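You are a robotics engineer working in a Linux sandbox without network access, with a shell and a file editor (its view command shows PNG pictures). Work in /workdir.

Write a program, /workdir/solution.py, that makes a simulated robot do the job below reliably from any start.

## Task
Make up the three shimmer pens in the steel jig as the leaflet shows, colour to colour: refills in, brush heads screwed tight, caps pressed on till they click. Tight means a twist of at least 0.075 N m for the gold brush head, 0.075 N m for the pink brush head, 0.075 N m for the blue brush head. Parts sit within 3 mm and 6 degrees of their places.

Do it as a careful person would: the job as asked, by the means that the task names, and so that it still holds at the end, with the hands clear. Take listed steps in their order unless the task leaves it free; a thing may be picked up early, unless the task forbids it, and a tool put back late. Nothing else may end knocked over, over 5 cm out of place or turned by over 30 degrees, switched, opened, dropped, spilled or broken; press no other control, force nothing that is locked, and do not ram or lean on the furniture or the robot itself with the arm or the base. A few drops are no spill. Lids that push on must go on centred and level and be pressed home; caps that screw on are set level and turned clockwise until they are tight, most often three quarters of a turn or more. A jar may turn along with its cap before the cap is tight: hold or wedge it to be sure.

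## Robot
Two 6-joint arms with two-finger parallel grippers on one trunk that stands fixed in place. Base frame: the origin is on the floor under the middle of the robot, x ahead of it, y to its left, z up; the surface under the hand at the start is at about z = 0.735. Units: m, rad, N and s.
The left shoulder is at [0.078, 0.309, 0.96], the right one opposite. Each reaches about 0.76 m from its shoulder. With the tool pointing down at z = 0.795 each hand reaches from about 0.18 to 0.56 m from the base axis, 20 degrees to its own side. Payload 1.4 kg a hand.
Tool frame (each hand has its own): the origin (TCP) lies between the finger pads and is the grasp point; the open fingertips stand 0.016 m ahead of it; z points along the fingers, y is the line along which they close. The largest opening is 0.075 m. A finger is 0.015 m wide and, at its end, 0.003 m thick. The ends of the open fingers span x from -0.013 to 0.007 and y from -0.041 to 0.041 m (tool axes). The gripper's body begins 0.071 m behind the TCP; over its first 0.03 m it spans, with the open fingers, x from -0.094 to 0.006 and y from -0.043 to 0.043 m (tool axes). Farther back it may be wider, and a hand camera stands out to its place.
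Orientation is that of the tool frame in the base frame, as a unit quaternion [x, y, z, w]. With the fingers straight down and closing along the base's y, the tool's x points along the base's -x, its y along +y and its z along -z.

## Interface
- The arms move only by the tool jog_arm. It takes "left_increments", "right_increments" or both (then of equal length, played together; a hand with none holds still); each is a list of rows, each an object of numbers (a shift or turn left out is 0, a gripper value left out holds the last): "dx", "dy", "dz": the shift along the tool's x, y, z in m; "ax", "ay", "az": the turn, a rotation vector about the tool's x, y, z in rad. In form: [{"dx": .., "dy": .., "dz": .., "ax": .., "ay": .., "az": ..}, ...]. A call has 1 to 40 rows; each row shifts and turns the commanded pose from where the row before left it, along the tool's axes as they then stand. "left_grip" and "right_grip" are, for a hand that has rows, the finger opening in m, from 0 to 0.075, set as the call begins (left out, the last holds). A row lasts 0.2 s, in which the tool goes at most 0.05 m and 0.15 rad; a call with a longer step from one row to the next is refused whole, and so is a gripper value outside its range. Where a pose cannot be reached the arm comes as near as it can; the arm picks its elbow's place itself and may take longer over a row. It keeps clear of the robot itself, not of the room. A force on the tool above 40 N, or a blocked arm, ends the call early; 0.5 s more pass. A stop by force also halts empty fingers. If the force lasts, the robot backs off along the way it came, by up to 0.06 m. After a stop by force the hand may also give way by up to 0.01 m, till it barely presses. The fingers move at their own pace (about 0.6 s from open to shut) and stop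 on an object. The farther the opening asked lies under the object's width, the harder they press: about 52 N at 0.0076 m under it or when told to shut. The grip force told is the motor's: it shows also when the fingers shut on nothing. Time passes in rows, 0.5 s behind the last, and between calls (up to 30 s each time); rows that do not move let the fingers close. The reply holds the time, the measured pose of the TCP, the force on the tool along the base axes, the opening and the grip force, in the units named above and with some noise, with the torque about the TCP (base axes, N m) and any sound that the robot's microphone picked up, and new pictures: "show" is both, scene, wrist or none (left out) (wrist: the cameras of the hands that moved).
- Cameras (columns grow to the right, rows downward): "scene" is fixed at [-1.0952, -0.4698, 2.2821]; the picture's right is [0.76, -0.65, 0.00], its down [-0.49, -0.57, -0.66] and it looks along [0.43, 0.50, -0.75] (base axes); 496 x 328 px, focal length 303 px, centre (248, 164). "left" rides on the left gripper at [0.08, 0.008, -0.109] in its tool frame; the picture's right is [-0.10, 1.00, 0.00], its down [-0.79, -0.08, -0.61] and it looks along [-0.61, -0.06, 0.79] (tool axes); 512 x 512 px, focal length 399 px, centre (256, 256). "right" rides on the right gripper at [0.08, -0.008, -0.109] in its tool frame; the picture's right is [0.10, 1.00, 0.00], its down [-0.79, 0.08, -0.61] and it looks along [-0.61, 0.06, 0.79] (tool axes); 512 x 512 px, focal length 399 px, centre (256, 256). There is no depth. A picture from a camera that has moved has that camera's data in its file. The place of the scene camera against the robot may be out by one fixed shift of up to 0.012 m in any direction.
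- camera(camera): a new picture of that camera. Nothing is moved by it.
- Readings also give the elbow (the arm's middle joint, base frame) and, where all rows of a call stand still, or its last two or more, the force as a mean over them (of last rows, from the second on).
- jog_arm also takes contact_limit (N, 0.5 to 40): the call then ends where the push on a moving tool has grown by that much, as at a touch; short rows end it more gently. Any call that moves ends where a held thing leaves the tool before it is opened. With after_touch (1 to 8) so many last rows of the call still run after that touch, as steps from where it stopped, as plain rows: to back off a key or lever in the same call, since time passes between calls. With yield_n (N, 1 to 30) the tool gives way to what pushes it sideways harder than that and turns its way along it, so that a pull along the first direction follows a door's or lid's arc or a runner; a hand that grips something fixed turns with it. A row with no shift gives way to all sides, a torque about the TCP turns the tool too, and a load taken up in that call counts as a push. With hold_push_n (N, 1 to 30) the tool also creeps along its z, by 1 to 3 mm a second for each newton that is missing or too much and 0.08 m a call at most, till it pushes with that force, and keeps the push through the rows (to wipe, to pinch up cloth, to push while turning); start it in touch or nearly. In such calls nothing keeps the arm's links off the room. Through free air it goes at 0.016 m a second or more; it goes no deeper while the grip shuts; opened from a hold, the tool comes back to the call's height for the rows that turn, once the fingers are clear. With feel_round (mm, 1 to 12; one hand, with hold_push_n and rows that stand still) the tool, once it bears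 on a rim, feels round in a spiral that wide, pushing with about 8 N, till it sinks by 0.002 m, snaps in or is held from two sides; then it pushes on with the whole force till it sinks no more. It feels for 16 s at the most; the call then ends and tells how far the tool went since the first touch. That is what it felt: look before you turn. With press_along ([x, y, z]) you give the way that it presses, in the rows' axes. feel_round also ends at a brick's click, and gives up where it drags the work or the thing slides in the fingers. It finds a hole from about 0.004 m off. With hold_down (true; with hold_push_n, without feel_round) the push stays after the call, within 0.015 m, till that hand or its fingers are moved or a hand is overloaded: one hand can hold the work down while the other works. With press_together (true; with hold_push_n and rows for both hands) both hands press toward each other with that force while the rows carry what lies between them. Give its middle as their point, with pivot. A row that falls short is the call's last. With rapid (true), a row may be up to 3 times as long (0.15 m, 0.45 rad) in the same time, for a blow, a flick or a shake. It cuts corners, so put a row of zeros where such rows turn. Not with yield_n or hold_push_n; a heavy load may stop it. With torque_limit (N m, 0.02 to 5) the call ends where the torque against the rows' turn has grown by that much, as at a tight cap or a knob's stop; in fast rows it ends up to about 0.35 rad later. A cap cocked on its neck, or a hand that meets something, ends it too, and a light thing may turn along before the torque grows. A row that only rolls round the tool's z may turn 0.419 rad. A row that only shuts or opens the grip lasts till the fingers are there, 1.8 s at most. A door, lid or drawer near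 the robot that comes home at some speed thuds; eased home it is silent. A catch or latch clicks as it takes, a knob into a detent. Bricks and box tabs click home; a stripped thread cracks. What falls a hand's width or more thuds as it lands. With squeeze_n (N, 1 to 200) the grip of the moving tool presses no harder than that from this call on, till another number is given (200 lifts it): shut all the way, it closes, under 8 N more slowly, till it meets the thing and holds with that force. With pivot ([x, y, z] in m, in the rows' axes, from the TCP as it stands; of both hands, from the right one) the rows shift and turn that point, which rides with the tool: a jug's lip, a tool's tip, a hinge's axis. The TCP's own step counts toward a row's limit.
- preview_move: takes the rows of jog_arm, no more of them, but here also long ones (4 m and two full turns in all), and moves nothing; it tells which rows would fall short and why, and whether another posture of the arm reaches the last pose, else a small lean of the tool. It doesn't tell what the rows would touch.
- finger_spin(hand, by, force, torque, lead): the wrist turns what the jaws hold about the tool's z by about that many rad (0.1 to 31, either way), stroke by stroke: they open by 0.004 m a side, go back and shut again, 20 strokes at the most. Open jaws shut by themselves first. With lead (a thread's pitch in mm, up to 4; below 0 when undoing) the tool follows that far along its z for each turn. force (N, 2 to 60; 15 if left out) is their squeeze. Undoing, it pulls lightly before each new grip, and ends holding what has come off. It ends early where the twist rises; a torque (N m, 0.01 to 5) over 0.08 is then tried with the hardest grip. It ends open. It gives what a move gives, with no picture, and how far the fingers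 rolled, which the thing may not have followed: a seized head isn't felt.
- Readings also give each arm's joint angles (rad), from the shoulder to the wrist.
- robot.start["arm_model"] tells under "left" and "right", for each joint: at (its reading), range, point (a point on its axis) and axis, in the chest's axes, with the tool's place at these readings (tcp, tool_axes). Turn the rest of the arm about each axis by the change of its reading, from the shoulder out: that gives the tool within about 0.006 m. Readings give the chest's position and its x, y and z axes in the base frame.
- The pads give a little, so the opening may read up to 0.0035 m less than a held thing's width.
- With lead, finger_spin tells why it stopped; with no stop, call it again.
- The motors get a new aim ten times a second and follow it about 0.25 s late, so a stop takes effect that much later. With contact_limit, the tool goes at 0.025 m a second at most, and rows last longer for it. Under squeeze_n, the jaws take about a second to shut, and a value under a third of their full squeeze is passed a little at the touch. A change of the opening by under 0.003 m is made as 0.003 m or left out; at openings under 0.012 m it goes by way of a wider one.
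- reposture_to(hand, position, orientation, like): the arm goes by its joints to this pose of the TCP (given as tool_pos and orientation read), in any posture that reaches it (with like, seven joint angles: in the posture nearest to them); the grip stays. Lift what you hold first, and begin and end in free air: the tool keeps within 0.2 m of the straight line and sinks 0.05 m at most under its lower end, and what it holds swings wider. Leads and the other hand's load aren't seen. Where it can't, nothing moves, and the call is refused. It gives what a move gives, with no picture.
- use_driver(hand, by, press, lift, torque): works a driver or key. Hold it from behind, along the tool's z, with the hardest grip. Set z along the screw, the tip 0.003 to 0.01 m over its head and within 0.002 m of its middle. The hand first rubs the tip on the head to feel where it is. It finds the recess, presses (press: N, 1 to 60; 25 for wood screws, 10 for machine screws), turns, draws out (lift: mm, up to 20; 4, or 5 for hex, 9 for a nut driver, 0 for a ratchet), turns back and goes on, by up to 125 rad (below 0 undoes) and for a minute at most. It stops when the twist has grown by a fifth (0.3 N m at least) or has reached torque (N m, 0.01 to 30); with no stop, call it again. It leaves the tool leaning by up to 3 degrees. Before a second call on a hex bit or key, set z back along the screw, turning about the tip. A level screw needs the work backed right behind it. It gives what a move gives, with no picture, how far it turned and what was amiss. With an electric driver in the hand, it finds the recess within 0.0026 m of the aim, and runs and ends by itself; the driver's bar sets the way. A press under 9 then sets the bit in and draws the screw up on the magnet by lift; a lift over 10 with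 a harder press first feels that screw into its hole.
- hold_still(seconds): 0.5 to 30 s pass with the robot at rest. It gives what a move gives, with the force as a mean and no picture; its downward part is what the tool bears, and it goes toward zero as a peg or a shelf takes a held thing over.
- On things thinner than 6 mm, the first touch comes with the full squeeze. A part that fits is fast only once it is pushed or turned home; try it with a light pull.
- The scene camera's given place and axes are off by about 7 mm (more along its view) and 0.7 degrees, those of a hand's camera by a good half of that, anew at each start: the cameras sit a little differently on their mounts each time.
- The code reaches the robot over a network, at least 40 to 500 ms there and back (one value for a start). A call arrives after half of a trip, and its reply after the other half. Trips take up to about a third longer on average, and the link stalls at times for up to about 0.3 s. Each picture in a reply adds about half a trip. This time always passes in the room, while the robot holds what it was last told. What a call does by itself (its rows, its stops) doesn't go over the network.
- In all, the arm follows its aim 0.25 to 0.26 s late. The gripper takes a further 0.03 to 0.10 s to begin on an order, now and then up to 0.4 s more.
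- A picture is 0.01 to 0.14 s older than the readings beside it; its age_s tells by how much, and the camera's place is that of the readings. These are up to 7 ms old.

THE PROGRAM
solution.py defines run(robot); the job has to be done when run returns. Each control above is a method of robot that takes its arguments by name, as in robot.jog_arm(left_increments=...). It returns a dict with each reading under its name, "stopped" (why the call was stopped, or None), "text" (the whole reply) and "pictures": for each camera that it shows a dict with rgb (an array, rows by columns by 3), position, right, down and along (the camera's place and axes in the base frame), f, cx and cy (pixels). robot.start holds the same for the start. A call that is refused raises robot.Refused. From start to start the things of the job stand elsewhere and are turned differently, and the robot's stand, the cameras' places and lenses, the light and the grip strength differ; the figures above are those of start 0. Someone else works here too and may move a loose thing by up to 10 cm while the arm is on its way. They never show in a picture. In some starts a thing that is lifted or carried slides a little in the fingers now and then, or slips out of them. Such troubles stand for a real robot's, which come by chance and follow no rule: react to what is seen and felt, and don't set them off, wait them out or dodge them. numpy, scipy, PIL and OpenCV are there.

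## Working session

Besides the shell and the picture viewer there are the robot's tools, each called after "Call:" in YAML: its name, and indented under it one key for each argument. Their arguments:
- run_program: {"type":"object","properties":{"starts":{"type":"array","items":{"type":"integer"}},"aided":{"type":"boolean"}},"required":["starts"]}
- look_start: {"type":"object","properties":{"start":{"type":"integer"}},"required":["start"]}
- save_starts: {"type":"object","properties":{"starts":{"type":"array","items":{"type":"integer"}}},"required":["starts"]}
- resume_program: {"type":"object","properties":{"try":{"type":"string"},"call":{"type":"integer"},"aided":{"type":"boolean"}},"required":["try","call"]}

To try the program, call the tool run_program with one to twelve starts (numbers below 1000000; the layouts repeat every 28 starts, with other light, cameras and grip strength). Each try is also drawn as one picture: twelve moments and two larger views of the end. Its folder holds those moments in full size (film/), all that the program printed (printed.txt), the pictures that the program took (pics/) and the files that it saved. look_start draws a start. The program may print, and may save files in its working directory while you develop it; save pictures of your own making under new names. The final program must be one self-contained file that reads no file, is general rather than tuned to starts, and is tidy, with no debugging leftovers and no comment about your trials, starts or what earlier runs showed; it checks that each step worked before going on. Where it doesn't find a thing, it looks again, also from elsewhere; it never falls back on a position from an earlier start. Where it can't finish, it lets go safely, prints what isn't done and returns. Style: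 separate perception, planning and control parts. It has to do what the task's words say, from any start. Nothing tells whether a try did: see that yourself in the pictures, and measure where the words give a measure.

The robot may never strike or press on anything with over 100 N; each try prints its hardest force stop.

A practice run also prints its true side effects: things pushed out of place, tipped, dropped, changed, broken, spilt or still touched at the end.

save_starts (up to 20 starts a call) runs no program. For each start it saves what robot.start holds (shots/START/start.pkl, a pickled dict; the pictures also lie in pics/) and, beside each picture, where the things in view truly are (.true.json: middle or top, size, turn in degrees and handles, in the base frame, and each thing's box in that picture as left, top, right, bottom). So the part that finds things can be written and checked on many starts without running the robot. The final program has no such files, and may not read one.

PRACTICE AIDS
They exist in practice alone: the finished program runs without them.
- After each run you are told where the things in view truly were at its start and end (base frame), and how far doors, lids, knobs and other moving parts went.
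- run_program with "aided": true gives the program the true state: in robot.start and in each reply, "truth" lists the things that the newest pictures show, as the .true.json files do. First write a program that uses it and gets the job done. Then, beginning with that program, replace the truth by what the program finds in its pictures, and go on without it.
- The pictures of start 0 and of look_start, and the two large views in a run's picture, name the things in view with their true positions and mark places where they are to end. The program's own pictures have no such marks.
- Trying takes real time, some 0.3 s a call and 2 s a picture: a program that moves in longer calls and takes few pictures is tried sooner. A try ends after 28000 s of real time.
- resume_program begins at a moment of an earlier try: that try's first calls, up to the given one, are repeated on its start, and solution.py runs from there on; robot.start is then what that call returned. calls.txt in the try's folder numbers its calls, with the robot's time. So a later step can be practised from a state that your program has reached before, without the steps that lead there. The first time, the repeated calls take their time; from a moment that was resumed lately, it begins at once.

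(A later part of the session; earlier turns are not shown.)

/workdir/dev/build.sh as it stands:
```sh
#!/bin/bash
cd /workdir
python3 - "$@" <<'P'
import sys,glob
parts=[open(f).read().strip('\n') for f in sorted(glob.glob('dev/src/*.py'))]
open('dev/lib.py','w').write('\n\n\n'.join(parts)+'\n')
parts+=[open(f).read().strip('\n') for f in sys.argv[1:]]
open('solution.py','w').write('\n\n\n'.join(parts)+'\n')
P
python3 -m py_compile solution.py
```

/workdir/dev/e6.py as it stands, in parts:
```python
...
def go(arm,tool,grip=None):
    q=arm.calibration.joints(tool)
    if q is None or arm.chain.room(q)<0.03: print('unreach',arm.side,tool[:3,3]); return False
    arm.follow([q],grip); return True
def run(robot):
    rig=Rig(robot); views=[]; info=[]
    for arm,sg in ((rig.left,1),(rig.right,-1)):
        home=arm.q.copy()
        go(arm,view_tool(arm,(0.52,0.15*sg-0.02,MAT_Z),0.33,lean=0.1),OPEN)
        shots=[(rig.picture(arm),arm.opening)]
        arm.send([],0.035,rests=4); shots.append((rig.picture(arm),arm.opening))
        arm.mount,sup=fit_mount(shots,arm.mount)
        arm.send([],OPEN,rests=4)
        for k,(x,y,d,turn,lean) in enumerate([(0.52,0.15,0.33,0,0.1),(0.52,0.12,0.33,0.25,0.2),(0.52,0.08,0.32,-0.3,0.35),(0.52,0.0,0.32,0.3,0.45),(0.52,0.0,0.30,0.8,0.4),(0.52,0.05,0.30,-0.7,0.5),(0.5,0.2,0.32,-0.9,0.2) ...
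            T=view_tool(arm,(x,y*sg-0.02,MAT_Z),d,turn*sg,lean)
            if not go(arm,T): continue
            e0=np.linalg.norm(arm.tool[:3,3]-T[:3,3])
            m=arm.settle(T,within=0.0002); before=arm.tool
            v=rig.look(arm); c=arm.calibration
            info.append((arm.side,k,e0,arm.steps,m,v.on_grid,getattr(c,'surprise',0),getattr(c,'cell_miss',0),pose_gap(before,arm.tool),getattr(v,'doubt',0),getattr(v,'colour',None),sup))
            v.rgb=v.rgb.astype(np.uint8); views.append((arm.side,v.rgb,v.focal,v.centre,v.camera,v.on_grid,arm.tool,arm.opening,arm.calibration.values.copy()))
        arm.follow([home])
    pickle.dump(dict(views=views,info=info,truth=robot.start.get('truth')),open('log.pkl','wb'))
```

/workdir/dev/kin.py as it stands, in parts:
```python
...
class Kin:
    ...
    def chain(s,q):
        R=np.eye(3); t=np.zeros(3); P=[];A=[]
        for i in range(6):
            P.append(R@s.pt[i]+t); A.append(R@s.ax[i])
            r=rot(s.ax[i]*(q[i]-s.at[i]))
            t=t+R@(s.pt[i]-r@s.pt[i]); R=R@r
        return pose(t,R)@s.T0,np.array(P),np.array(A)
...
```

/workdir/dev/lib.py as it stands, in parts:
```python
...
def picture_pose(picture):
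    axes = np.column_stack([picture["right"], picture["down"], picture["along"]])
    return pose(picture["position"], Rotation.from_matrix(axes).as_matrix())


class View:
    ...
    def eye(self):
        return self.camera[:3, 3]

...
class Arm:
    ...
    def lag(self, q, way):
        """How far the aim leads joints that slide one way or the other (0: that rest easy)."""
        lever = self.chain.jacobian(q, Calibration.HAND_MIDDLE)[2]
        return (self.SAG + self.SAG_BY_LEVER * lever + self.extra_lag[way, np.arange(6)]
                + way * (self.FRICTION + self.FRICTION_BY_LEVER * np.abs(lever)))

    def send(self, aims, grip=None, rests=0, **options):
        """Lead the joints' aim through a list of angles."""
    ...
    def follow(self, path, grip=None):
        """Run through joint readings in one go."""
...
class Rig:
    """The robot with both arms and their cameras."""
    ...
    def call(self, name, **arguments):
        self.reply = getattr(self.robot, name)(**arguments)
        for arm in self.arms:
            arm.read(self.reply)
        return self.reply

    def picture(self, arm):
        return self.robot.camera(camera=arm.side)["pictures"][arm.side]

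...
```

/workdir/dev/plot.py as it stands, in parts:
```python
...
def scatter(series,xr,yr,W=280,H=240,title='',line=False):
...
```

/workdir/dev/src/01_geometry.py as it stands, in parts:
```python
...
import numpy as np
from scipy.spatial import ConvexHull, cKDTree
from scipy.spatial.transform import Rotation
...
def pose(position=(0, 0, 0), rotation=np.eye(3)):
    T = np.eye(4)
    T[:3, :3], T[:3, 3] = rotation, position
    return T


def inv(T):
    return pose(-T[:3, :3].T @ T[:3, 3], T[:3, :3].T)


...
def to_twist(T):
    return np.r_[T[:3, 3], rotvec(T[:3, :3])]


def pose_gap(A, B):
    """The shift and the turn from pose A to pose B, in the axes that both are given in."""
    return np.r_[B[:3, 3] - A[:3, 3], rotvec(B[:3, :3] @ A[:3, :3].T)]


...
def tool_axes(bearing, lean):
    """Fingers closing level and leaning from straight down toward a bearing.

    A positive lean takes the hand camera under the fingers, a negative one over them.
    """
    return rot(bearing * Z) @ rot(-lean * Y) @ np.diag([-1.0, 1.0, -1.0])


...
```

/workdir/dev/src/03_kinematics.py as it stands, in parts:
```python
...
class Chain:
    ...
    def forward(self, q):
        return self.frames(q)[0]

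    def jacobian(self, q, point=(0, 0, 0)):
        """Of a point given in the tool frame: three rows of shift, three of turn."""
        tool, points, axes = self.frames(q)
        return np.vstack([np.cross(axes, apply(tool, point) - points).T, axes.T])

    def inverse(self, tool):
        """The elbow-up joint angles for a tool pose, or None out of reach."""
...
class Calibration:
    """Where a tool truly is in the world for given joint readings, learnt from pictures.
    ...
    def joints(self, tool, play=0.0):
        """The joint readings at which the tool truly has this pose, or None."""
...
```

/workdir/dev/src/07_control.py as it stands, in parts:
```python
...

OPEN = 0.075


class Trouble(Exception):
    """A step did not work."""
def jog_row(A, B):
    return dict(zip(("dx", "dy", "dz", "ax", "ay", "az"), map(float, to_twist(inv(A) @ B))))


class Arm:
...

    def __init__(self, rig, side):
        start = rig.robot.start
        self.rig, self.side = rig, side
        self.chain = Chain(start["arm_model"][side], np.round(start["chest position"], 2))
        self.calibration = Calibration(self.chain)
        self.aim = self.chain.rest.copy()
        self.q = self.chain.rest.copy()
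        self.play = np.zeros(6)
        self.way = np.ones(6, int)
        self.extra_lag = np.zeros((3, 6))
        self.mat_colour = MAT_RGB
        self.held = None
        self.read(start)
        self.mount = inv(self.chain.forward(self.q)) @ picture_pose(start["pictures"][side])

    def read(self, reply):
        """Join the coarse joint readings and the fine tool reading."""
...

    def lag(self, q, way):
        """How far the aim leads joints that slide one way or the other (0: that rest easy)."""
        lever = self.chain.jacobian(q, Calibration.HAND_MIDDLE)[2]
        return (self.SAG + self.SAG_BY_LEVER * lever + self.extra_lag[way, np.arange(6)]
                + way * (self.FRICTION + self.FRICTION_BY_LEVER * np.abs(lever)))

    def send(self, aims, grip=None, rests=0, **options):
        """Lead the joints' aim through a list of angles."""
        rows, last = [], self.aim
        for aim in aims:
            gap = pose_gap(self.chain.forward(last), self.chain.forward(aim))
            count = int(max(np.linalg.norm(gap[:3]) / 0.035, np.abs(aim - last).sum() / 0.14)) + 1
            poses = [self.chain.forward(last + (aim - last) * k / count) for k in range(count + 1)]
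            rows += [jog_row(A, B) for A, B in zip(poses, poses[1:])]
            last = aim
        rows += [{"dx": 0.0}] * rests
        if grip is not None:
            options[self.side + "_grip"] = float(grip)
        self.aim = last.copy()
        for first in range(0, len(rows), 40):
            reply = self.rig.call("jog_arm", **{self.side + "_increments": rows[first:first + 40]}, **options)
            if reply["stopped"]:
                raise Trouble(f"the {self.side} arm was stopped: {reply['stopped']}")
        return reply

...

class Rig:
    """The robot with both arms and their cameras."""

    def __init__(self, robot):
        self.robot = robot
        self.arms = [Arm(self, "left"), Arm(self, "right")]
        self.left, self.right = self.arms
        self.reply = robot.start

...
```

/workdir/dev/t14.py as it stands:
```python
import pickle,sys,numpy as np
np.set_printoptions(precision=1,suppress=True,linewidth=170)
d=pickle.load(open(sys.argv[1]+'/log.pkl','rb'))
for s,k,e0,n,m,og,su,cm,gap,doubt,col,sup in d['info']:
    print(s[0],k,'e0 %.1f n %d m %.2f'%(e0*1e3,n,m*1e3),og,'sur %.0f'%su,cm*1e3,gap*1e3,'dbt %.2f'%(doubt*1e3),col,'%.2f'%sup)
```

```bash
cd /workdir/dev && cat > e7.py <<'P'
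import pickle, time
def run(robot):
    rig=Rig(robot); data=[]
    arm=rig.right
    for T in (pose((0.5,-0.1,0.9),tool_axes(0.3,0.7)),pose((0.42,-0.25,0.85),tool_axes(-0.4,-0.2))):
        arm.follow([arm.chain.inverse(T)])
        a0=arm.aim.copy(); seq=[]
        amp=np.array([14,36,26,24,22,22])*1e-3
        mid=arm.q+arm.lag(arm.q,np.zeros(6,int))
        n=24
        for s in np.r_[np.linspace(0,1,n),np.linspace(1,-1,2*n),np.linspace(-1,1,2*n)]:
            arm.send([mid+amp*s]); seq.append((arm.aim.copy(),arm.q.copy(),rig.reply['time_s']))
        for k in range(10):
            rig.call('hold_still',seconds=2); seq.append((arm.aim.copy(),arm.q.copy(),rig.reply['time_s']))
        data.append((mid,seq))
    pickle.dump(data,open('log.pkl','wb'))
P
cd .. && dev/build.sh dev/e7.py; cat dev/plot.py
```

```text
import numpy as np,cv2
def scatter(series,xr,yr,W=280,H=240,title='',line=False):
    im=np.full((H,W,3),255,'u1')
    X=lambda x:int((x-xr[0])/(xr[1]-xr[0])*(W-1)); Y=lambda y:int((yr[1]-y)/(yr[1]-yr[0])*(H-1))
    st=lambda r:[s for s in (0.01,0.02,0.05,0.1,0.2,0.5,1,2,5,10,20,50,100,200) if (r[1]-r[0])/s<13][0]
    for x in np.arange(np.ceil(xr[0]/st(xr)),xr[1]/st(xr))*st(xr): cv2.line(im,(X(x),0),(X(x),H),(120,120,120) if abs(x)<1e-9 else (225,225,225)); cv2.putText(im,'%g'%x,(X(x)-6,H-3),0,0.28,(0,0,0))
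    for y in np.arange(np.ceil(yr[0]/st(yr)),yr[1]/st(yr))*st(yr): cv2.line(im,(0,Y(y)),(W,Y(y)),(120,120,120) if abs(y)<1e-9 else (225,225,225)); cv2.putText(im,'%g'%y,(1,Y(y)+3),0,0.28,(0,0,0))
    for (xs,ys),c in zip(series,[(0,0,255),(255,0,0),(0,160,0),(0,160,220),(200,0,200),(0,0,0)]):
        P=[(X(x),Y(y)) for x,y in zip(xs,ys)]
        for p in P: cv2.circle(im,p,1,c,-1)
        if line: cv2.polylines(im,[np.array(P,'i4')],False,c)
    cv2.putText(im,title,(30,12),0,0.45,(0,0,0)); cv2.rectangle(im,(0,0),(W-1,H-1),(0,0,0)); return im
```

Call:
run_program:
  starts: [0]

```text
start 0: the program ran to its end; ended at 260 s after 262 calls; force stops 0; side effects: none; picture: runs/011_start0/film.png
truly, at the start (base frame, m): gold pen barrel middle [0.47, 0.15, 0.783], turned -90.0 degrees; blue pen barrel middle [0.47, 0.205, 0.783], turned -90.0 degrees; gold brush head middle [0.445, -0.37, 0.751], turned -128.0 degrees; pink brush head middle [0.477, -0.198, 0.752], turned 161.0 degrees; blue pen cap middle [0.574, -0.421, 0.749], turned -140.0 degrees; blue t-shirt middle [0.391, -0.806, 0.765], its own corners (two of the hem, then the upper outer ends) [[0.359, -0.818, 0.744], [0.385, -0.825, 0.736], [0.449, -0.893, 0.736], [0.364, -0.707, 0.737]], the middle of its top edge [0.435, -0.79, 0.737], 21% lying open
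truly, at the end (base frame, m): gold pen barrel middle [0.47, 0.15, 0.783], turned -90.0 degrees; blue pen barrel middle [0.47, 0.205, 0.783], turned -90.0 degrees; pink brush head middle [0.477, -0.198, 0.752], turned 161.0 degrees; pink pen cap middle [0.529, -0.22, 0.752], turned 50.0 degrees; blue brush head middle [0.447, -0.296, 0.752], turned 158.0 degrees; steel pen jig middle [0.505, -0.07, 0.756], turned -90.0 degrees; green project board middle [0.555, -0.07, 0.749], turned -90.0 degrees
```

```bash
cd /workdir/dev && cat > t15.py <<'P'
import pickle,numpy as np,cv2
from plot import scatter
d=pickle.load(open('../runs/011_start0/log.pkl','rb')); R=[]
for mid,seq in d:
    a=np.array([s[0] for s in seq]); q=np.array([s[1] for s in seq])
    R.append(np.hstack([scatter([((a[:,j]-mid[j])*1e3,(q[:,j]-mid[j])*1e3)],(-38,38),(-25,25),W=310,H=330,title=f'q{j}',line=True) for j in range(6)]))
cv2.imwrite('/tmp/m.png',np.vstack(R))
P
python3 t15.py
```

```text
(no output)
```

View /tmp/m.png

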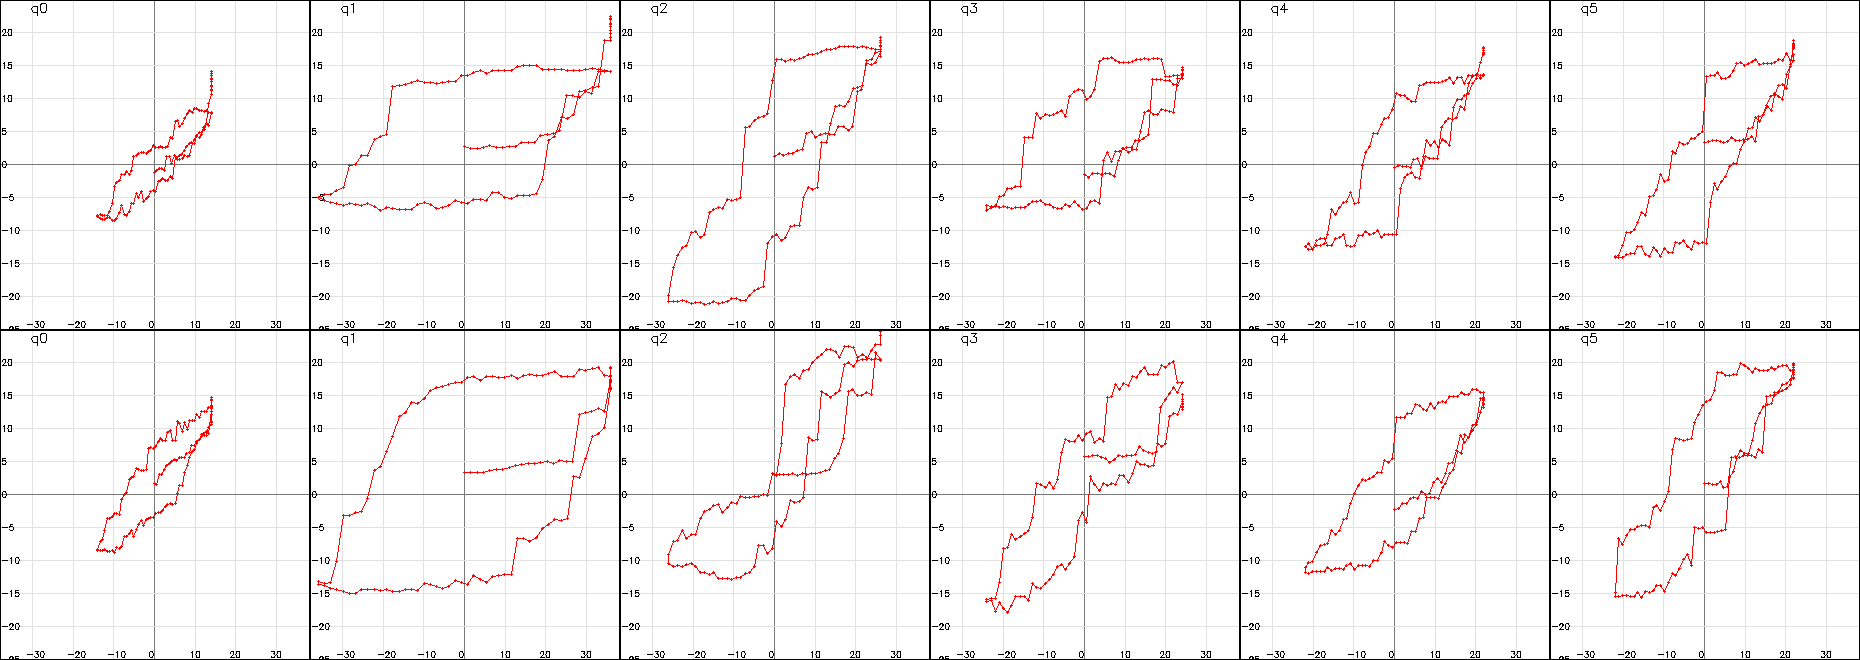

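```bash
cd /workdir/dev && python3 - <<'P'
s=open('src/07_control.py').read()
s=s.replace('''            count = int(max(np.linalg.norm(gap[:3]) / 0.035, np.abs(aim - last).sum() / 0.14)) + 1
''','''            count = int(max(np.linalg.norm(gap[:3]) / 0.035, np.linalg.norm(gap[3:]) / 0.11,
                            np.abs(aim - last).max() / 0.11)) + 1
''')
open('src/07_control.py','w').write(s)
P
cat > e8.py <<'P'
import pickle, time
def run(robot):
    rig=Rig(robot); data=[]; rng=np.random.default_rng(0)
    arm=rig.right; z=np.zeros(6,int)
    for pi,T in enumerate((pose((0.5,-0.1,0.9),tool_axes(0.3,0.7)),pose((0.42,-0.25,0.85),tool_axes(-0.4,-0.2)))):
        q0=arm.chain.inverse(T); arm.follow([q0])
        bias=arm.lag(q0,z); dead=arm.lag(q0,z+1)-bias
        for k in range(30):
            al=rng.uniform(-0.9,0.9,6); q=arm.q
            arm.send([q+bias+al*dead],rests=17); data.append((pi,'creep',al*dead,arm.q-q,dead))
        for k in range(60):
            q=arm.q; sg=np.where(np.abs(q-q0)>0.015,np.sign(q0-q),rng.choice([-1,1],6)); al=sg*rng.uniform(0.9,2.2,6)
            arm.send([q+bias,q+bias+al*dead,q+bias]); data.append((pi,'pulse',al*dead,arm.q-q,dead))
        for name,pat,top in (('d1',np.array([1,1,1,1,1,1]),1.7),('d2',np.array([1,1,-1,1,1,1]),1.7),('d3',np.array([1,1,-1,1,1,1]),2.2)):
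            for k in range(20):
                goal=q0+rng.uniform(-0.008,0.008,6); q=arm.q
                arm.send([goal+bias+(-1)**i*a*pat*dead for i,a in enumerate(np.linspace(top,0.7,16))]+[goal+bias]); data.append((pi,name,goal-q,arm.q-q,dead))
    pickle.dump(data,open('log.pkl','wb'))
P
cd .. && dev/build.sh dev/e8.py
```

```text
(no output)
```

Call:
run_program:
  starts: [0]

```text
start 0: the program ran to its end; ended at 987 s after 302 calls; force stops 0; side effects: none; picture: runs/012_start0/film.png
truly, at the start (base frame, m): gold pen barrel middle [0.47, 0.15, 0.783], turned -90.0 degrees; blue pen barrel middle [0.47, 0.205, 0.783], turned -90.0 degrees; gold brush head middle [0.445, -0.37, 0.751], turned -128.0 degrees; pink brush head middle [0.477, -0.198, 0.752], turned 161.0 degrees; blue pen cap middle [0.574, -0.421, 0.749], turned -140.0 degrees; blue t-shirt middle [0.391, -0.806, 0.765], its own corners (two of the hem, then the upper outer ends) [[0.359, -0.818, 0.744], [0.385, -0.825, 0.736], [0.449, -0.893, 0.736], [0.364, -0.707, 0.737]], the middle of its top edge [0.435, -0.79, 0.737], 21% lying open
truly, at the end (base frame, m): gold pen barrel middle [0.47, 0.15, 0.783], turned -90.0 degrees; blue pen barrel middle [0.47, 0.205, 0.783], turned -90.0 degrees; gold brush head middle [0.445, -0.37, 0.751], turned -128.0 degrees; pink brush head middle [0.477, -0.198, 0.752], turned 161.0 degrees; pink pen cap middle [0.529, -0.22, 0.752], turned 50.0 degrees; blue brush head middle [0.447, -0.296, 0.752], turned 158.0 degrees; steel pen jig middle [0.505, -0.07, 0.756], turned -90.0 degrees; green project board middle [0.555, -0.07, 0.749], turned -90.0 degrees; shimmer pen leaflet middle [0.84, -0.081, 0.868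], turned -92.0 degrees
```

```bash
cd /workdir/dev && cat > t16.py <<'P'
import pickle,numpy as np,cv2,sys
from plot import scatter
d=pickle.load(open('../runs/012_start0/log.pkl','rb')); R=[]
for name,xr,yr in (('creep',22,3),('pulse',50,15),('d1',16,16),('d2',16,16),('d3',16,16)):
    R.append(np.hstack([scatter([([r[2][j]*1e3 for r in d if r[1]==name and r[0]==p],[r[3][j]*1e3 for r in d if r[1]==name and r[0]==p]) for p in (0,1)],(-xr,xr),(-yr,yr),W=300,H=210,title=f'{name} q{j}') for j in range(6)]))
    if name[0]=='d':
        for p in (0,1):
            e=np.array([r[3]-r[2] for r in d if r[1]==name and r[0]==p])*1e3; print(name,p,e.mean(0).round(1),e.std(0).round(2))
cv2.imwrite('/tmp/m.png',np.vstack(R))
P
python3 t16.py
```

```text
d1 0 [ 1.  -3.6  8.9 -6.3  0.3 -0.5] [1.59 2.15 3.96 2.73 1.38 1.65]
d1 1 [ 1.  -3.4 11.8 -8.7  0.2  2.1] [1.5  1.75 2.77 2.15 1.28 1.13]
d2 0 [  0.7  -2.   17.1 -14.3   2.    0.1] [1.85 3.39 3.5  3.82 1.53 2.44]
d2 1 [ 1.5 -3.3 10.5 -5.1 -1.6  4.9] [2.22 4.07 2.34 2.62 2.29 1.65]
d3 0 [  1.4   2.6  13.5 -15.    3.1   0.9] [2.48 1.88 2.95 2.68 2.02 2.52]
d3 1 [ 2.4 -7.  10.6 -3.5 -1.4  3.7] [2.04 2.07 4.03 3.1  1.02 1.56]
```

View /tmp/m.png

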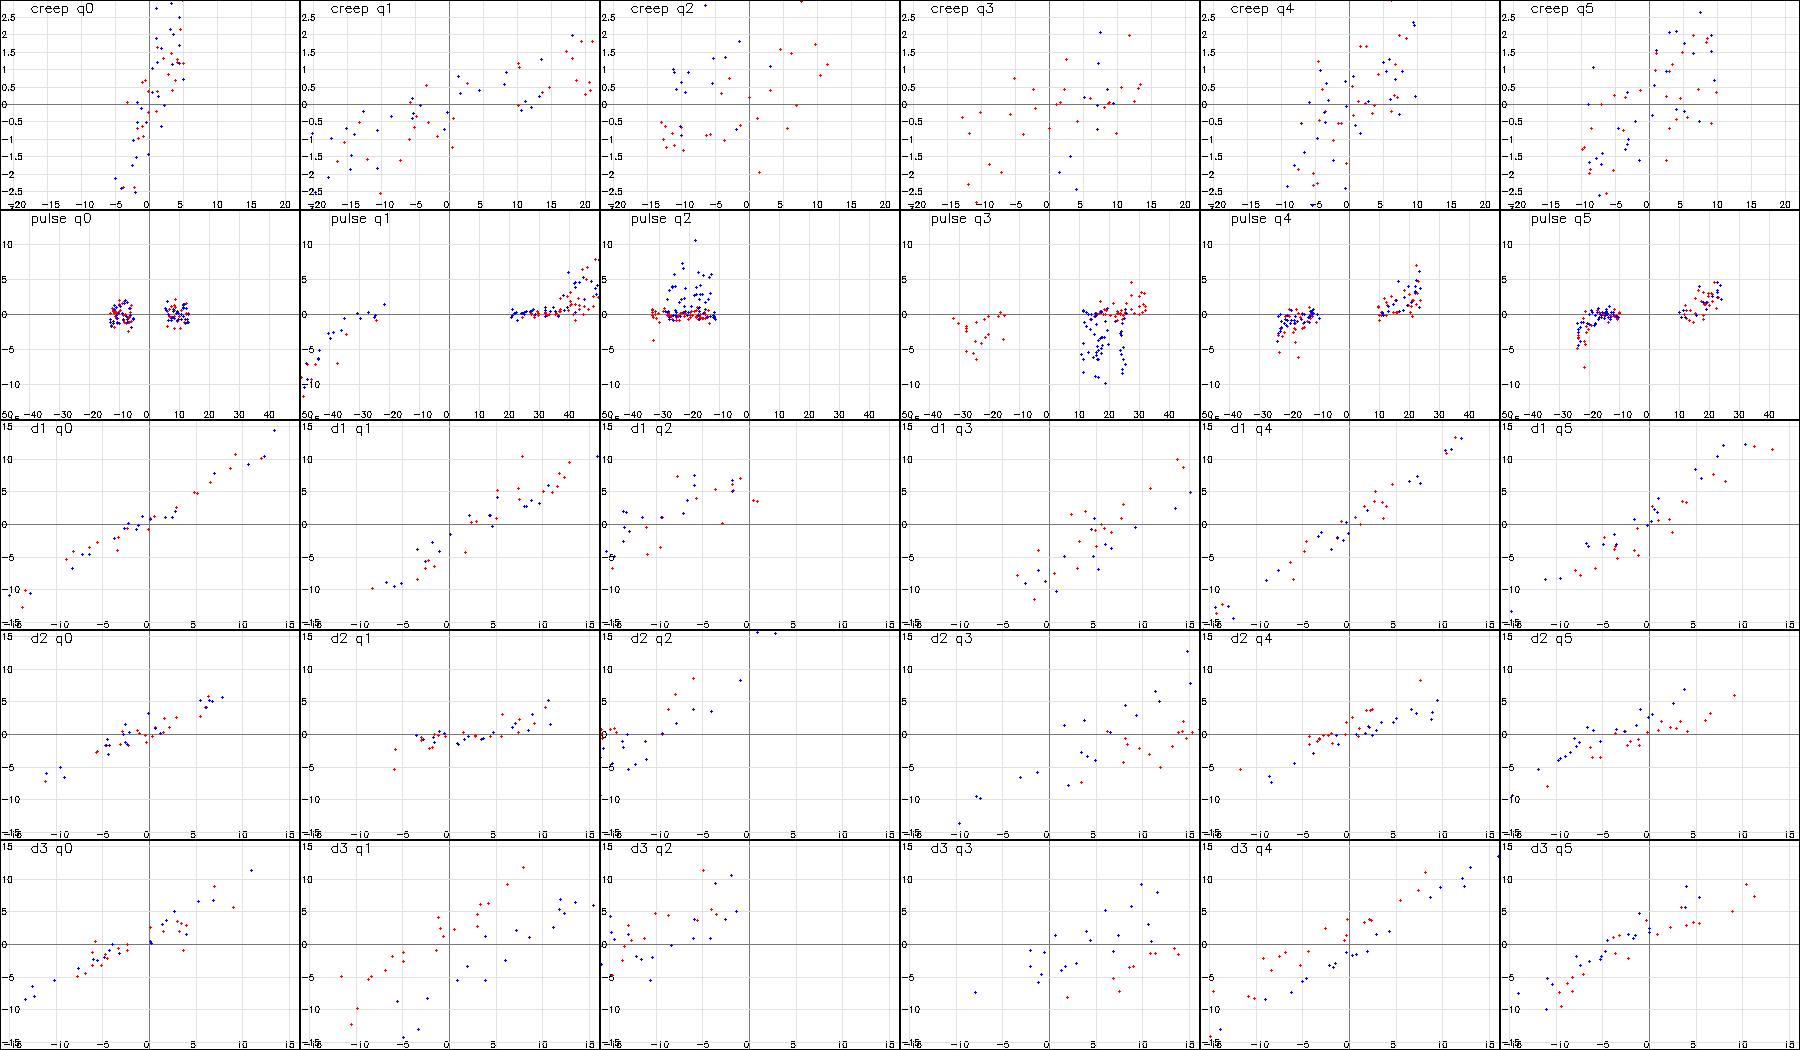

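```bash
cd /workdir/dev && cat > e9.py <<'P'
import pickle, time
np.set_printoptions(precision=1,suppress=True,linewidth=170)
def run(robot):
    rig=Rig(robot); data=[]; rng=np.random.default_rng(0)
    arm=rig.right; z=np.zeros(6,int)
    def sync(q):
        T=arm.chain.forward(q)
        r=rig.call('reposture_to',hand=arm.side,position=T[:3,3].tolist(),orientation=Rotation.from_matrix(T[:3,:3]).as_quat().tolist())
        arm.aim=q.copy(); return r
    def bias(q0,n=4):
        dead=(arm.lag(q0,z+1)-arm.lag(q0,z-1))/2; out=[]
        for k in range(n):
            arm.send([q0+(-1)**(i+k)*a*dead for i,a in enumerate(np.linspace(2.2,0.9,20))]+[q0]); out.append(q0-arm.q)
        return np.mean(out,axis=0)*1e3
    Ts=(pose((0.5,-0.1,0.9),tool_axes(0.3,0.7)),pose((0.42,-0.25,0.85),tool_axes(-0.4,-0.2)),pose((0.48,0.0,0.88),tool_axes(0.9,0.5)))
    qs=[arm.chain.inverse(T) for T in Ts]
    for q in qs:
        arm.send([q]); print('nosync',bias(q))
    for q in qs:
        t=rig.reply['time_s']; r=sync(q); print('sync',(q-arm.q)*1e3,r['time_s']-t,bias(q))
    print(r['text'][:200])
    for q in qs:
        arm.send([q]); print('after',bias(q))
P
cd .. && dev/build.sh dev/e9.py
```

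```text
(no output)
```

Call:
run_program:
  starts: [0]

```text
start 0: the program ran to its end; ended at 386 s after 69 calls; force stops 0; side effects: none; picture: runs/013_start0/film.png
truly, at the start (base frame, m): gold pen barrel middle [0.47, 0.15, 0.783], turned -90.0 degrees; blue pen barrel middle [0.47, 0.205, 0.783], turned -90.0 degrees; gold brush head middle [0.445, -0.37, 0.751], turned -128.0 degrees; pink brush head middle [0.477, -0.198, 0.752], turned 161.0 degrees; blue pen cap middle [0.574, -0.421, 0.749], turned -140.0 degrees; blue t-shirt middle [0.391, -0.806, 0.765], its own corners (two of the hem, then the upper outer ends) [[0.359, -0.818, 0.744], [0.385, -0.825, 0.736], [0.449, -0.893, 0.736], [0.364, -0.707, 0.737]], the middle of its top edge [0.435, -0.79, 0.737], 21% lying open
truly, at the end (base frame, m): gold pen barrel middle [0.47, 0.15, 0.783], turned -90.0 degrees; gold shimmer refill middle [0.57, 0.095, 0.783], turned -90.0 degrees; pink pen barrel middle [0.47, 0.095, 0.783], turned -90.0 degrees; pink shimmer refill middle [0.57, 0.205, 0.783], turned -90.0 degrees; blue pen barrel middle [0.47, 0.205, 0.783], turned -90.0 degrees; blue shimmer refill middle [0.57, 0.15, 0.783], turned -90.0 degrees; steel pen jig middle [0.505, -0.07, 0.756], turned -90.0 degrees; green project board middle [0.555, -0.07, 0.749], turned -90.0 degrees; shimmer pen leaflet middle [0.84, -0.081, 0.868], turned -92.0 degrees
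nosync [ 0.3  0.5 -4.8 -0.6 -0.1  1.5]
nosync [-2.  -0.9 -0.9 -1.  -3.1 -1.4]
nosync [-0.7 -1.3  0.1 -3.2 -2.7  1.4]
sync [  3.  -16.9  20.3 -43.5  20.5  34.6] 1.1999999999999886 [-0.4 -0.8 -6.   1.1  0.3  0.8]
sync [ 14.2   7.  -22.8  62.8 -33.2  31.2] 1.1999999999999886 [ 0.7 -3.4  0.6 -1.9 -1.1  1. ]
sync [-23.9 -23.5 -15.5 -26.4   4.4 -53.1] 1.200000000000017 [-1.1 -2.2 -3.2 -1.2 -1.4 -0.5]
time_s: 211.8
left_tool_pos: [0.2807, 0.4374, 0.9635]
left_orientation: [-0.004, 1.0, 0.001, -0.009]
left_ft_force: [-1.4, 0.6, 0.3]
left_ft_torque: [-0.01, -0.02, 0.03]
left_gripper_width: 0.0751
lef
after [-3.4 -1.4 -5.4 -2.2 -2.3 -0.4]
after [-3.9  0.1  1.5 -3.1 -3.9 -2.2]
after [-4.  -3.8  1.4 -7.1 -3.8 -0.2]
```

```bash
cd /workdir && head -c 900 runs/013_start0/calls.txt; echo; sed -n 16,18p runs/013_start0/calls.txt | cut -c1-400; ls runs/013_start0
cat > dev/e10.py <<'P'
np.set_printoptions(precision=1,suppress=True,linewidth=170)
def run(robot):
    rig=Rig(robot); arm=rig.right; z=np.zeros(6,int)
    r=robot.preview_move(right_increments=[dict(dx=-0.05)]); print({k:v for k,v in r.items() if k!='pictures'})
    q0=arm.chain.inverse(pose((0.42,-0.25,0.9),tool_axes(0.0,0.2)))
    def sync(q):
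        T=arm.chain.forward(q)
        r=rig.call('reposture_to',hand=arm.side,position=T[:3,3].tolist(),orientation=Rotation.from_matrix(T[:3,:3]).as_quat().tolist())
        arm.aim=q.copy(); return r
    def bias(n=2):
        dead=(arm.lag(q0,z+1)-arm.lag(q0,z-1))/2; out=[]
        for k in range(n):
            arm.send([q0+(-1)**(i+k)*a*dead for i,a in enumerate(np.linspace(2.2,0.9,20))]+[q0]); out.append(to_twist(inv(arm.chain.forward(q0))@arm.chain.forward(arm.q)))
        return np.mean(out,axis=0)*1e3
    def rows(R,n=1):
        for i in range(n): rig.call('jog_arm',right_increments=R)
    sync(q0); print('base',bias())
    for name,R,n in (('dx .00004 x200',[dict(dx=0.00004)]*40,5),('dx .0004 x40',[dict(dx=0.0004)]*40,1),('az .0004 x200',[dict(az=0.0004)]*40,5),('az .00004 x400',[dict(az=0.00004)]*40,10),('40 calls dx .0004',[dict(dx=0.0004)],40),('40 calls ay .001',[dict(ay=0.001)],40),('40 calls zero',[dict(dx=0.0)],40),('screw',[dict(dx=0.02,az=0.14),dict(dx=-0.02*np.cos(.14),dy=0.02*np.sin(.14),az=-0.14)]*10,1)):
        sync(q0); rows(R,n); print(name,bias())
P
dev/build.sh dev/e10.py
```

```text
1 3.4 s jog_arm
2 12.1 s jog_arm
3 14.3 s jog_arm
4 22.9 s jog_arm
5 25.1 s jog_arm
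6 33.8 s jog_arm
7 36.0 s jog_arm
8 44.6 s jog_arm
9 47.1 s jog_arm
10 49.9 s jog_arm
11 58.1 s jog_arm
12 66.3 s jog_arm
13 74.6 s jog_arm
14 82.8 s jog_arm
15 86.2 s jog_arm
16 94.8 s jog_arm
17 97.5 s jog_arm
18 106.1 s jog_arm
19 108.7 s jog_arm
20 117.5 s jog_arm
21 120.1 s jog_arm
22 128.7 s jog_arm
23 131.4 s jog_arm
24 132.6 s reposture_to
25 141.3 s jog_arm
26 143.5 s jog_arm
27 152.2 s jog_arm
28 154.4 s jog_arm
29 163.2 s jog_arm
30 165.4 s jog_arm
31 174.2 s jog_arm
32 176.4 s jog_arm
33 177.6 s reposture_to
34 185.9 s jog_arm
35 194.1 s jog_arm
36 202.4 s jog_arm
37 210.6 s jog_arm
38 211.8 s reposture_to
39 220.4 s jog_arm
40 223.0 s jog_arm
41 231.6 s jog_arm
42 234.2 s jog_arm
43 242.9 s jog_arm
44 245.5 s jog_arm
45 254.1 s jog_arm
46 256.7 s jog_arm
47 258.6 s jog_arm
48 267.3 s jog_arm

16 94.8 s jog_arm
17 97.5 s jog_arm
18 106.1 s jog_arm
calls.txt
film
film.png
pics
printed.txt
solution.py
```

Call:
run_program:
  starts: [0]

```text
start 0: the program ran to its end; ended at 434 s after 170 calls; force stops 0; side effects: none; picture: runs/014_start0/film.png
truly, at the start (base frame, m): gold pen barrel middle [0.47, 0.15, 0.783], turned -90.0 degrees; blue pen barrel middle [0.47, 0.205, 0.783], turned -90.0 degrees; gold brush head middle [0.445, -0.37, 0.751], turned -128.0 degrees; pink brush head middle [0.477, -0.198, 0.752], turned 161.0 degrees; blue pen cap middle [0.574, -0.421, 0.749], turned -140.0 degrees; blue t-shirt middle [0.391, -0.806, 0.765], its own corners (two of the hem, then the upper outer ends) [[0.359, -0.818, 0.744], [0.385, -0.825, 0.736], [0.449, -0.893, 0.736], [0.364, -0.707, 0.737]], the middle of its top edge [0.435, -0.79, 0.737], 21% lying open
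truly, at the end (base frame, m): gold pen barrel middle [0.47, 0.15, 0.783], turned -90.0 degrees; blue pen barrel middle [0.47, 0.205, 0.783], turned -90.0 degrees; gold brush head middle [0.445, -0.37, 0.751], turned -128.0 degrees; gold pen cap middle [0.614, -0.19, 0.751], turned 175.0 degrees; pink brush head middle [0.477, -0.198, 0.752], turned 161.0 degrees; pink pen cap middle [0.529, -0.22, 0.752], turned 50.0 degrees; blue brush head middle [0.447, -0.296, 0.752], turned 158.0 degrees; blue pen cap middle [0.574, -0.421, 0.749], turned -140.0 degrees; steel pen jig middle [0.505, -0.07, 0.756], turned -90.0 degrees; green project board middle [0.555, -0.07, 0.749], turned -90.0 degrees
{'stopped': None, 'text': 'every row is in reach', 'every row is in reach': ''}
base [1.3 0.4 0.3 0.9 2.5 0.8]
dx .00004 x200 [ 2.2 -0.6  1.2  1.5  7.9  1.5]
dx .0004 x40 [17.4  0.6  1.4  0.7  5.6 -0.4]
az .0004 x200 [ 1.7 -0.4  0.8  0.1  4.  71. ]
az .00004 x400 [ 2.1 -0.5  0.6  1.8  6.9  1.7]
40 calls dx .0004 [18.   0.   1.2  0.8  6.1 -2.3]
40 calls ay .001 [ 2.9 -0.2  1.6 -0.  52.7 -1.1]
40 calls zero [2.  0.1 0.5 0.  5.1 1. ]
screw [ 2.  -0.   0.3  1.9  5.1  1.3]
```

```bash
cd /workdir/dev && python3 - <<'P'
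s=open('src/07_control.py').read()
a=s.index('    def lag(self'); b=s.index('class Rig')
s=s[:a]+'''    def sag_and_friction(self, q):
        """The lead at which the joints rest easy, and how much more makes them slide."""
        lever = self.chain.jacobian(q, Calibration.HAND_MIDDLE)[2]
        return self.SAG + self.SAG_BY_LEVER * lever, self.FRICTION + self.FRICTION_BY_LEVER * np.abs(lever)

    def easy_aim(self, q):
        return q + self.sag_and_friction(q)[0]

    def send(self, aims, grip=None, rests=0, **options):
        """Lead the joints' aim through a list of angles."""
        rows, last = [], self.aim
        for aim in aims:
            gap = pose_gap(self.chain.forward(last), self.chain.forward(aim))
            count = int(max(np.linalg.norm(gap[:3]) / 0.035, np.linalg.norm(gap[3:]) / 0.11,
                            np.abs(aim - last).max() / 0.11)) + 1
            poses = [self.chain.forward(last + (aim - last) * k / count) for k in range(count + 1)]
            rows += [jog_row(A, B) for A, B in zip(poses, poses[1:])]
            last = aim
        rows += [{"dx": 0.0}] * rests
        if grip is not None:
            options[self.side + "_grip"] = float(grip)
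        self.aim = last.copy()
        for first in range(0, len(rows), 40):
            reply = self.rig.call("jog_arm", **{self.side + "_increments": rows[first:first + 40]}, **options)
            if reply["stopped"]:
                raise Trouble(f"the {self.side} arm was stopped: {reply['stopped']}")
        return reply

    def take_aim(self):
        """Set the aim outright to where the arm stands; rows alone let it drift."""
        self.aim = self.easy_aim(self.q)
        tool = self.chain.forward(self.aim)
        self.rig.call("reposture_to", hand=self.side, position=tool[:3, 3].tolist(),
                      orientation=Rotation.from_matrix(tool[:3, :3]).as_quat().tolist(),
                      like=np.insert(self.aim, 2, 0.0).tolist())

    def follow(self, path, grip=None):
        """Run through joint readings in one go."""
        aims, last = [], self.q
        for q in path:
            way = np.clip((q - last) / 0.004, -1, 1)
            for at in [last, q][bool(aims):]:
                sag, friction = self.sag_and_friction(at)
                aims.append(at + sag + way * friction * self.SLIDING)
            last = q
        self.send(aims, grip)
        self.send([self.easy_aim(self.q)])

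    def creep(self, gap, point, seconds):
        """Close a small gap at a point of the tool with the joints stuck, where they creep evenly."""
        sag, friction = self.sag_and_friction(self.q)
        most = 0.62 * friction
        reach = most * self.CREEP * seconds
        weight = np.r_[1, 1, 1, 0.04, 0.04, 0.04]
        effect = self.chain.jacobian(self.q, point) * reach * weight[:, None]
        share = lsq_linear(np.vstack([effect / 0.00003, np.eye(6)]), np.r_[gap * weight / 0.00003, np.zeros(6)],
                           (-1, 1), method="bvls").x
        before = self.q
        self.send([self.q + sag + share * most], rests=round(seconds / 0.2) - 4)
        LOG.append((self.side, share * most, self.q - before, seconds, friction))

    def gap_to(self, tool, point):
        return pose_gap(self.tool @ pose(point), tool @ pose(point))

    def settle(self, tool, point=(0, 0, 0), within=0.0003, tries=16):
        """Bring a point of the tool to its place; gives the miss that is left."""
        for k in range(tries + 1):
            gap = self.gap_to(tool, point)
            miss = np.hypot(np.linalg.norm(gap[:3]), 0.02 * np.linalg.norm(gap[3:]))
            if miss < within or k == tries:
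                break
            if miss > 0.004:
                self.follow([self.calibration.joints(tool)])
            else:
                self.creep(gap, point, np.clip(miss / 0.0003, 1.6, 5.0))
        if k:
            self.send([self.easy_aim(self.q)])
        self.steps = k
        return miss


'''+s[b:]
s=s.replace('''        self.way = np.ones(6, int)
        self.extra_lag = np.zeros((3, 6))
''','').replace('''
    def __init__(self, rig, side):''','''    SLIDING = np.array([0.5, 1.0, 1.0, 1.0, 1.0, 1.0])
    CREEP = np.array([0.08, 0.016, 0.03, 0.025, 0.04, 0.04])

    def __init__(self, rig, side):''').replace("OPEN = 0.075\n","OPEN = 0.075\nLOG = []\n")
open('src/07_control.py','w').write(s)
s=open('src/01_geometry.py').read()
s=s.replace("from scipy.spatial import C","from scipy.optimize import lsq_linear\nfrom scipy.spatial import C")
open('src/01_geometry.py','w').write(s)
s=open('e6.py').read()
s=s.replace("            m=arm.settle(","            q=arm.q; t=rig.reply['time_s']; arm.take_aim(); jump=np.abs(arm.q-q).max()\n            m=arm.settle(").replace("getattr(v,'colour',None),sup))","np.r_[jump*1e3,rig.reply['time_s']-t],sup))").replace("info=info,","info=info,log=LOG,")
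open('e6.py','w').write(s)
P
cd .. && dev/build.sh dev/e6.py
```

```text
(no output)
```

Call:
run_program:
  starts: [0]

```text
start 0: the program ran to its end; ended at 1336 s after 495 calls; force stops 0; side effects: none; picture: runs/015_start0/film.png
truly, at the start (base frame, m): gold pen barrel middle [0.47, 0.15, 0.783], turned -90.0 degrees; blue pen barrel middle [0.47, 0.205, 0.783], turned -90.0 degrees; gold brush head middle [0.445, -0.37, 0.751], turned -128.0 degrees; pink brush head middle [0.477, -0.198, 0.752], turned 161.0 degrees; blue pen cap middle [0.574, -0.421, 0.749], turned -140.0 degrees; blue t-shirt middle [0.391, -0.806, 0.765], its own corners (two of the hem, then the upper outer ends) [[0.359, -0.818, 0.744], [0.385, -0.825, 0.736], [0.449, -0.893, 0.736], [0.364, -0.707, 0.737]], the middle of its top edge [0.435, -0.79, 0.737], 21% lying open
truly, at the end (base frame, m): gold pen barrel middle [0.47, 0.15, 0.783], turned -90.0 degrees; gold shimmer refill middle [0.57, 0.095, 0.783], turned -90.0 degrees; pink pen barrel middle [0.47, 0.095, 0.783], turned -90.0 degrees; pink shimmer refill middle [0.57, 0.205, 0.783], turned -90.0 degrees; blue pen barrel middle [0.47, 0.205, 0.783], turned -90.0 degrees; blue shimmer refill middle [0.57, 0.15, 0.783], turned -90.0 degrees; gold brush head middle [0.445, -0.37, 0.751], turned -128.0 degrees; pink brush head middle [0.477, -0.198, 0.752], turned 161.0 degrees; blue pen cap middle [0.574, -0.421, 0.749], turned -140.0 degrees; blue t-shirt middle [0.391, -0.806, 0.765], its own corners (two of the hem, then the upper outer ends) [[0.359, -0.818, 0.744], [0.385, -0.825, 0.736], [0.449, -0.893, 0.736], [0.364, -0.707, 0.737]], the middle of its top edge [0.435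, -0.79, 0.737], 21% lying open
```

```bash
cd /workdir/dev && python3 t14.py ../runs/015_start0 | cut -d' ' -f1-8,20- | sed 's/\[.*dbt//' ; cat > t17.py <<'P'
import pickle,numpy as np,cv2,sys
from plot import scatter
d=pickle.load(open(sys.argv[1]+'/log.pkl','rb'))['log']
cv2.imwrite('/tmp/m.png',np.hstack([scatter([([r[1][j]*1e3 for r in d if r[0]==p],[r[2][j]*1e3/r[3] for r in d if r[0]==p]) for p in ('left','right')],(-18,18),(-1,1),W=300,H=260,title=f'q{j}') for j in range(6)]))
P
python3 t17.py ../runs/015_start0
```

```text
l 0 e0 2.5 n 16 m 0.48 18.5  5.9] dbt 0.20 [ 0.5 52.2] 0.96
l 1 e0 2.1 n 16 m 0.95  1.9 -1.9 -0.1] dbt 0.19 [ 1.5 39.2] 0.96
l 2 e0 3.2 n 16 m 0.52 0.9 -4.2] dbt 0.14 [ 4.  62.1] 0.96
l 3 e0 2.4 n 16 m 0.72 4.7 -2.7  0. ] dbt 0.14 [ 0.7 44.8] 0.96
l 4 e0 3.5 n 16 m 1.00 -0.5  0.2] dbt 0.12 [ 0.3 68.2] 0.96
l 5 e0 2.8 n 16 m 0.39 1.5 -1.5] dbt 0.13 [ 2.5 54.3] 0.96
l 6 e0 2.2 n 12 m 0.17  -0.2  1.2 -0.7] dbt 0.20 [ 3.8 36.8] 0.96
l 7 e0 2.0 n 16 m 0.58 dbt 0.20 [ 5.2 57.8] 0.96
l 8 e0 1.1 n 16 m 1.21 -2.4 -1.8] dbt 0.33 [ 1.2 48.6] 0.96
l 9 e0 2.3 n 16 m 0.57 dbt 0.00 [ 0.3 76.7] 0.96
l 10 e0 2.1 n 16 m 0.62 dbt 0.00 [ 0.4 57.9] 0.96
l 11 e0 2.5 n 16 m 0.85   1.4 -1.7 -0.1] dbt 0.33 [ 0.  81.6] 0.96
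r 0 e0 1.7 n 12 m 0.16 2.2  -0.4 -10.1 -43.  -23. ] dbt 0.16 [ 0.2 33.4] 0.99
r 1 e0 1.8 n 14 m 0.14 -1.7 -0.3 -0.3] dbt 0.15 [ 1.5 43.3] 0.99
r 2 e0 3.1 n 16 m 0.80  1.1  0.5  1.7] dbt 0.13 [ 0.8 60. ] 0.99
r 3 e0 3.7 n 16 m 0.83 -4.  -3.1 -0.9] dbt 0.13 [ 1.6 56.7] 0.99
r 4 e0 3.0 n 16 m 2.03  2.  -2.1] dbt 0.12 [ 0.4 56.1] 0.99
r 5 e0 1.9 n 11 m 0.19  0.9  0.5  0.3] dbt 0.12 [ 1.8 35.1] 0.99
r 6 e0 3.6 n 16 m 0.72  3.1  1.1] dbt 0.16 [ 1.8 54.5] 0.99
r 7 e0 2.3 n 16 m 0.32  -2.2 -0.4 -1.2] dbt 0.15 [ 0.7 51.6] 0.99
r 8 e0 1.1 n 15 m 0.11 0.2  2.4 -2.3  1.1] dbt 0.23 [ 1. 44.] 0.99
r 9 e0 2.0 n 16 m 0.50 -3.8 -1.4 -0.2] dbt 0.66 [ 0.2 61.8] 0.99
r 10 e0 1.7 n 7 m 0.14 -1.7  2.2 -0.4] dbt 0.41 [ 1.3 19.8] 0.99
r 11 e0 1.5 n 16 m 0.31 1.9  0.8  0.7] dbt 0.20 [ 1.  34.8] 0.99
```

View /tmp/m.png

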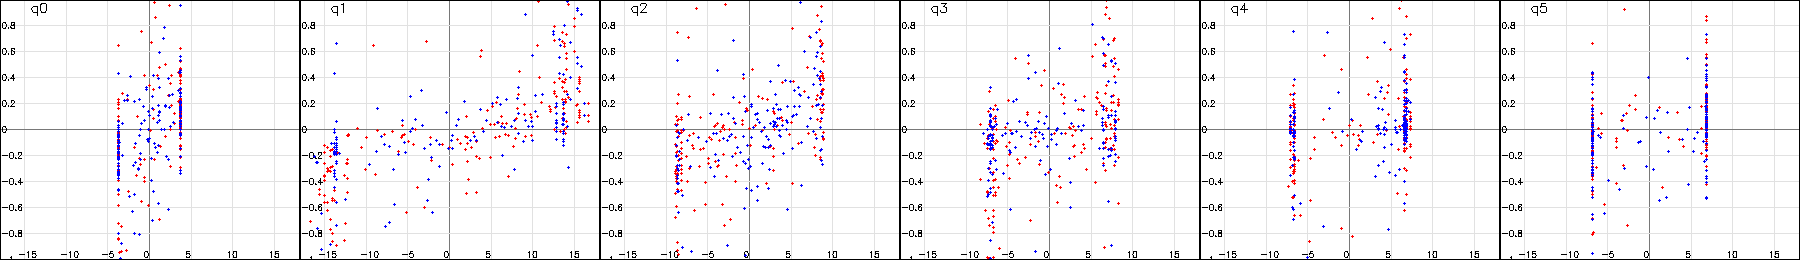

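```bash
cd /workdir/dev && cat > e11.py <<'P'
import pickle
def run(robot):
    rig=Rig(robot); arm=rig.right; data=[]
    q0=arm.chain.inverse(pose((0.5,-0.1,0.9),tool_axes(0.3,0.7)))
    arm.follow([q0]); arm.take_aim()
    sag,fr=arm.sag_and_friction(q0)
    def rec():
        p=rig.picture(arm); data.append((rig.reply['time_s'],arm.aim.copy(),arm.q.copy(),arm.chain.inverse(picture_pose(p)@inv(arm.mount)),rig.reply['right_ft_torque']))
    base=arm.q+sag
    for k in range(6): arm.send([],rests=6); rec()
    for al in (0.55,-0.55,0.55,-0.55,0,0.3,-0.3,0):
        arm.send([base+al*fr]); rec()
        for k in range(6): arm.send([],rests=6); rec()
    pickle.dump(data,open('log.pkl','wb'))
P
cd .. && dev/build.sh dev/e11.py
```

```text
(no output)
```

Call:
run_program:
  starts: [0]

```text
start 0: the program ran to its end; ended at 121 s after 127 calls; force stops 0; side effects: none; picture: runs/016_start0/film.png
truly, at the start (base frame, m): gold pen barrel middle [0.47, 0.15, 0.783], turned -90.0 degrees; blue pen barrel middle [0.47, 0.205, 0.783], turned -90.0 degrees; gold brush head middle [0.445, -0.37, 0.751], turned -128.0 degrees; pink brush head middle [0.477, -0.198, 0.752], turned 161.0 degrees; blue pen cap middle [0.574, -0.421, 0.749], turned -140.0 degrees; blue t-shirt middle [0.391, -0.806, 0.765], its own corners (two of the hem, then the upper outer ends) [[0.359, -0.818, 0.744], [0.385, -0.825, 0.736], [0.449, -0.893, 0.736], [0.364, -0.707, 0.737]], the middle of its top edge [0.435, -0.79, 0.737], 21% lying open
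truly, at the end (base frame, m): gold pen barrel middle [0.47, 0.15, 0.783], turned -90.0 degrees; gold shimmer refill middle [0.57, 0.095, 0.783], turned -90.0 degrees; blue pen barrel middle [0.47, 0.205, 0.783], turned -90.0 degrees; gold pen cap middle [0.614, -0.19, 0.751], turned 175.0 degrees; steel pen jig middle [0.505, -0.07, 0.756], turned -90.0 degrees; green project board middle [0.555, -0.07, 0.749], turned -90.0 degrees; shimmer pen leaflet middle [0.84, -0.081, 0.868], turned -92.0 degrees
```

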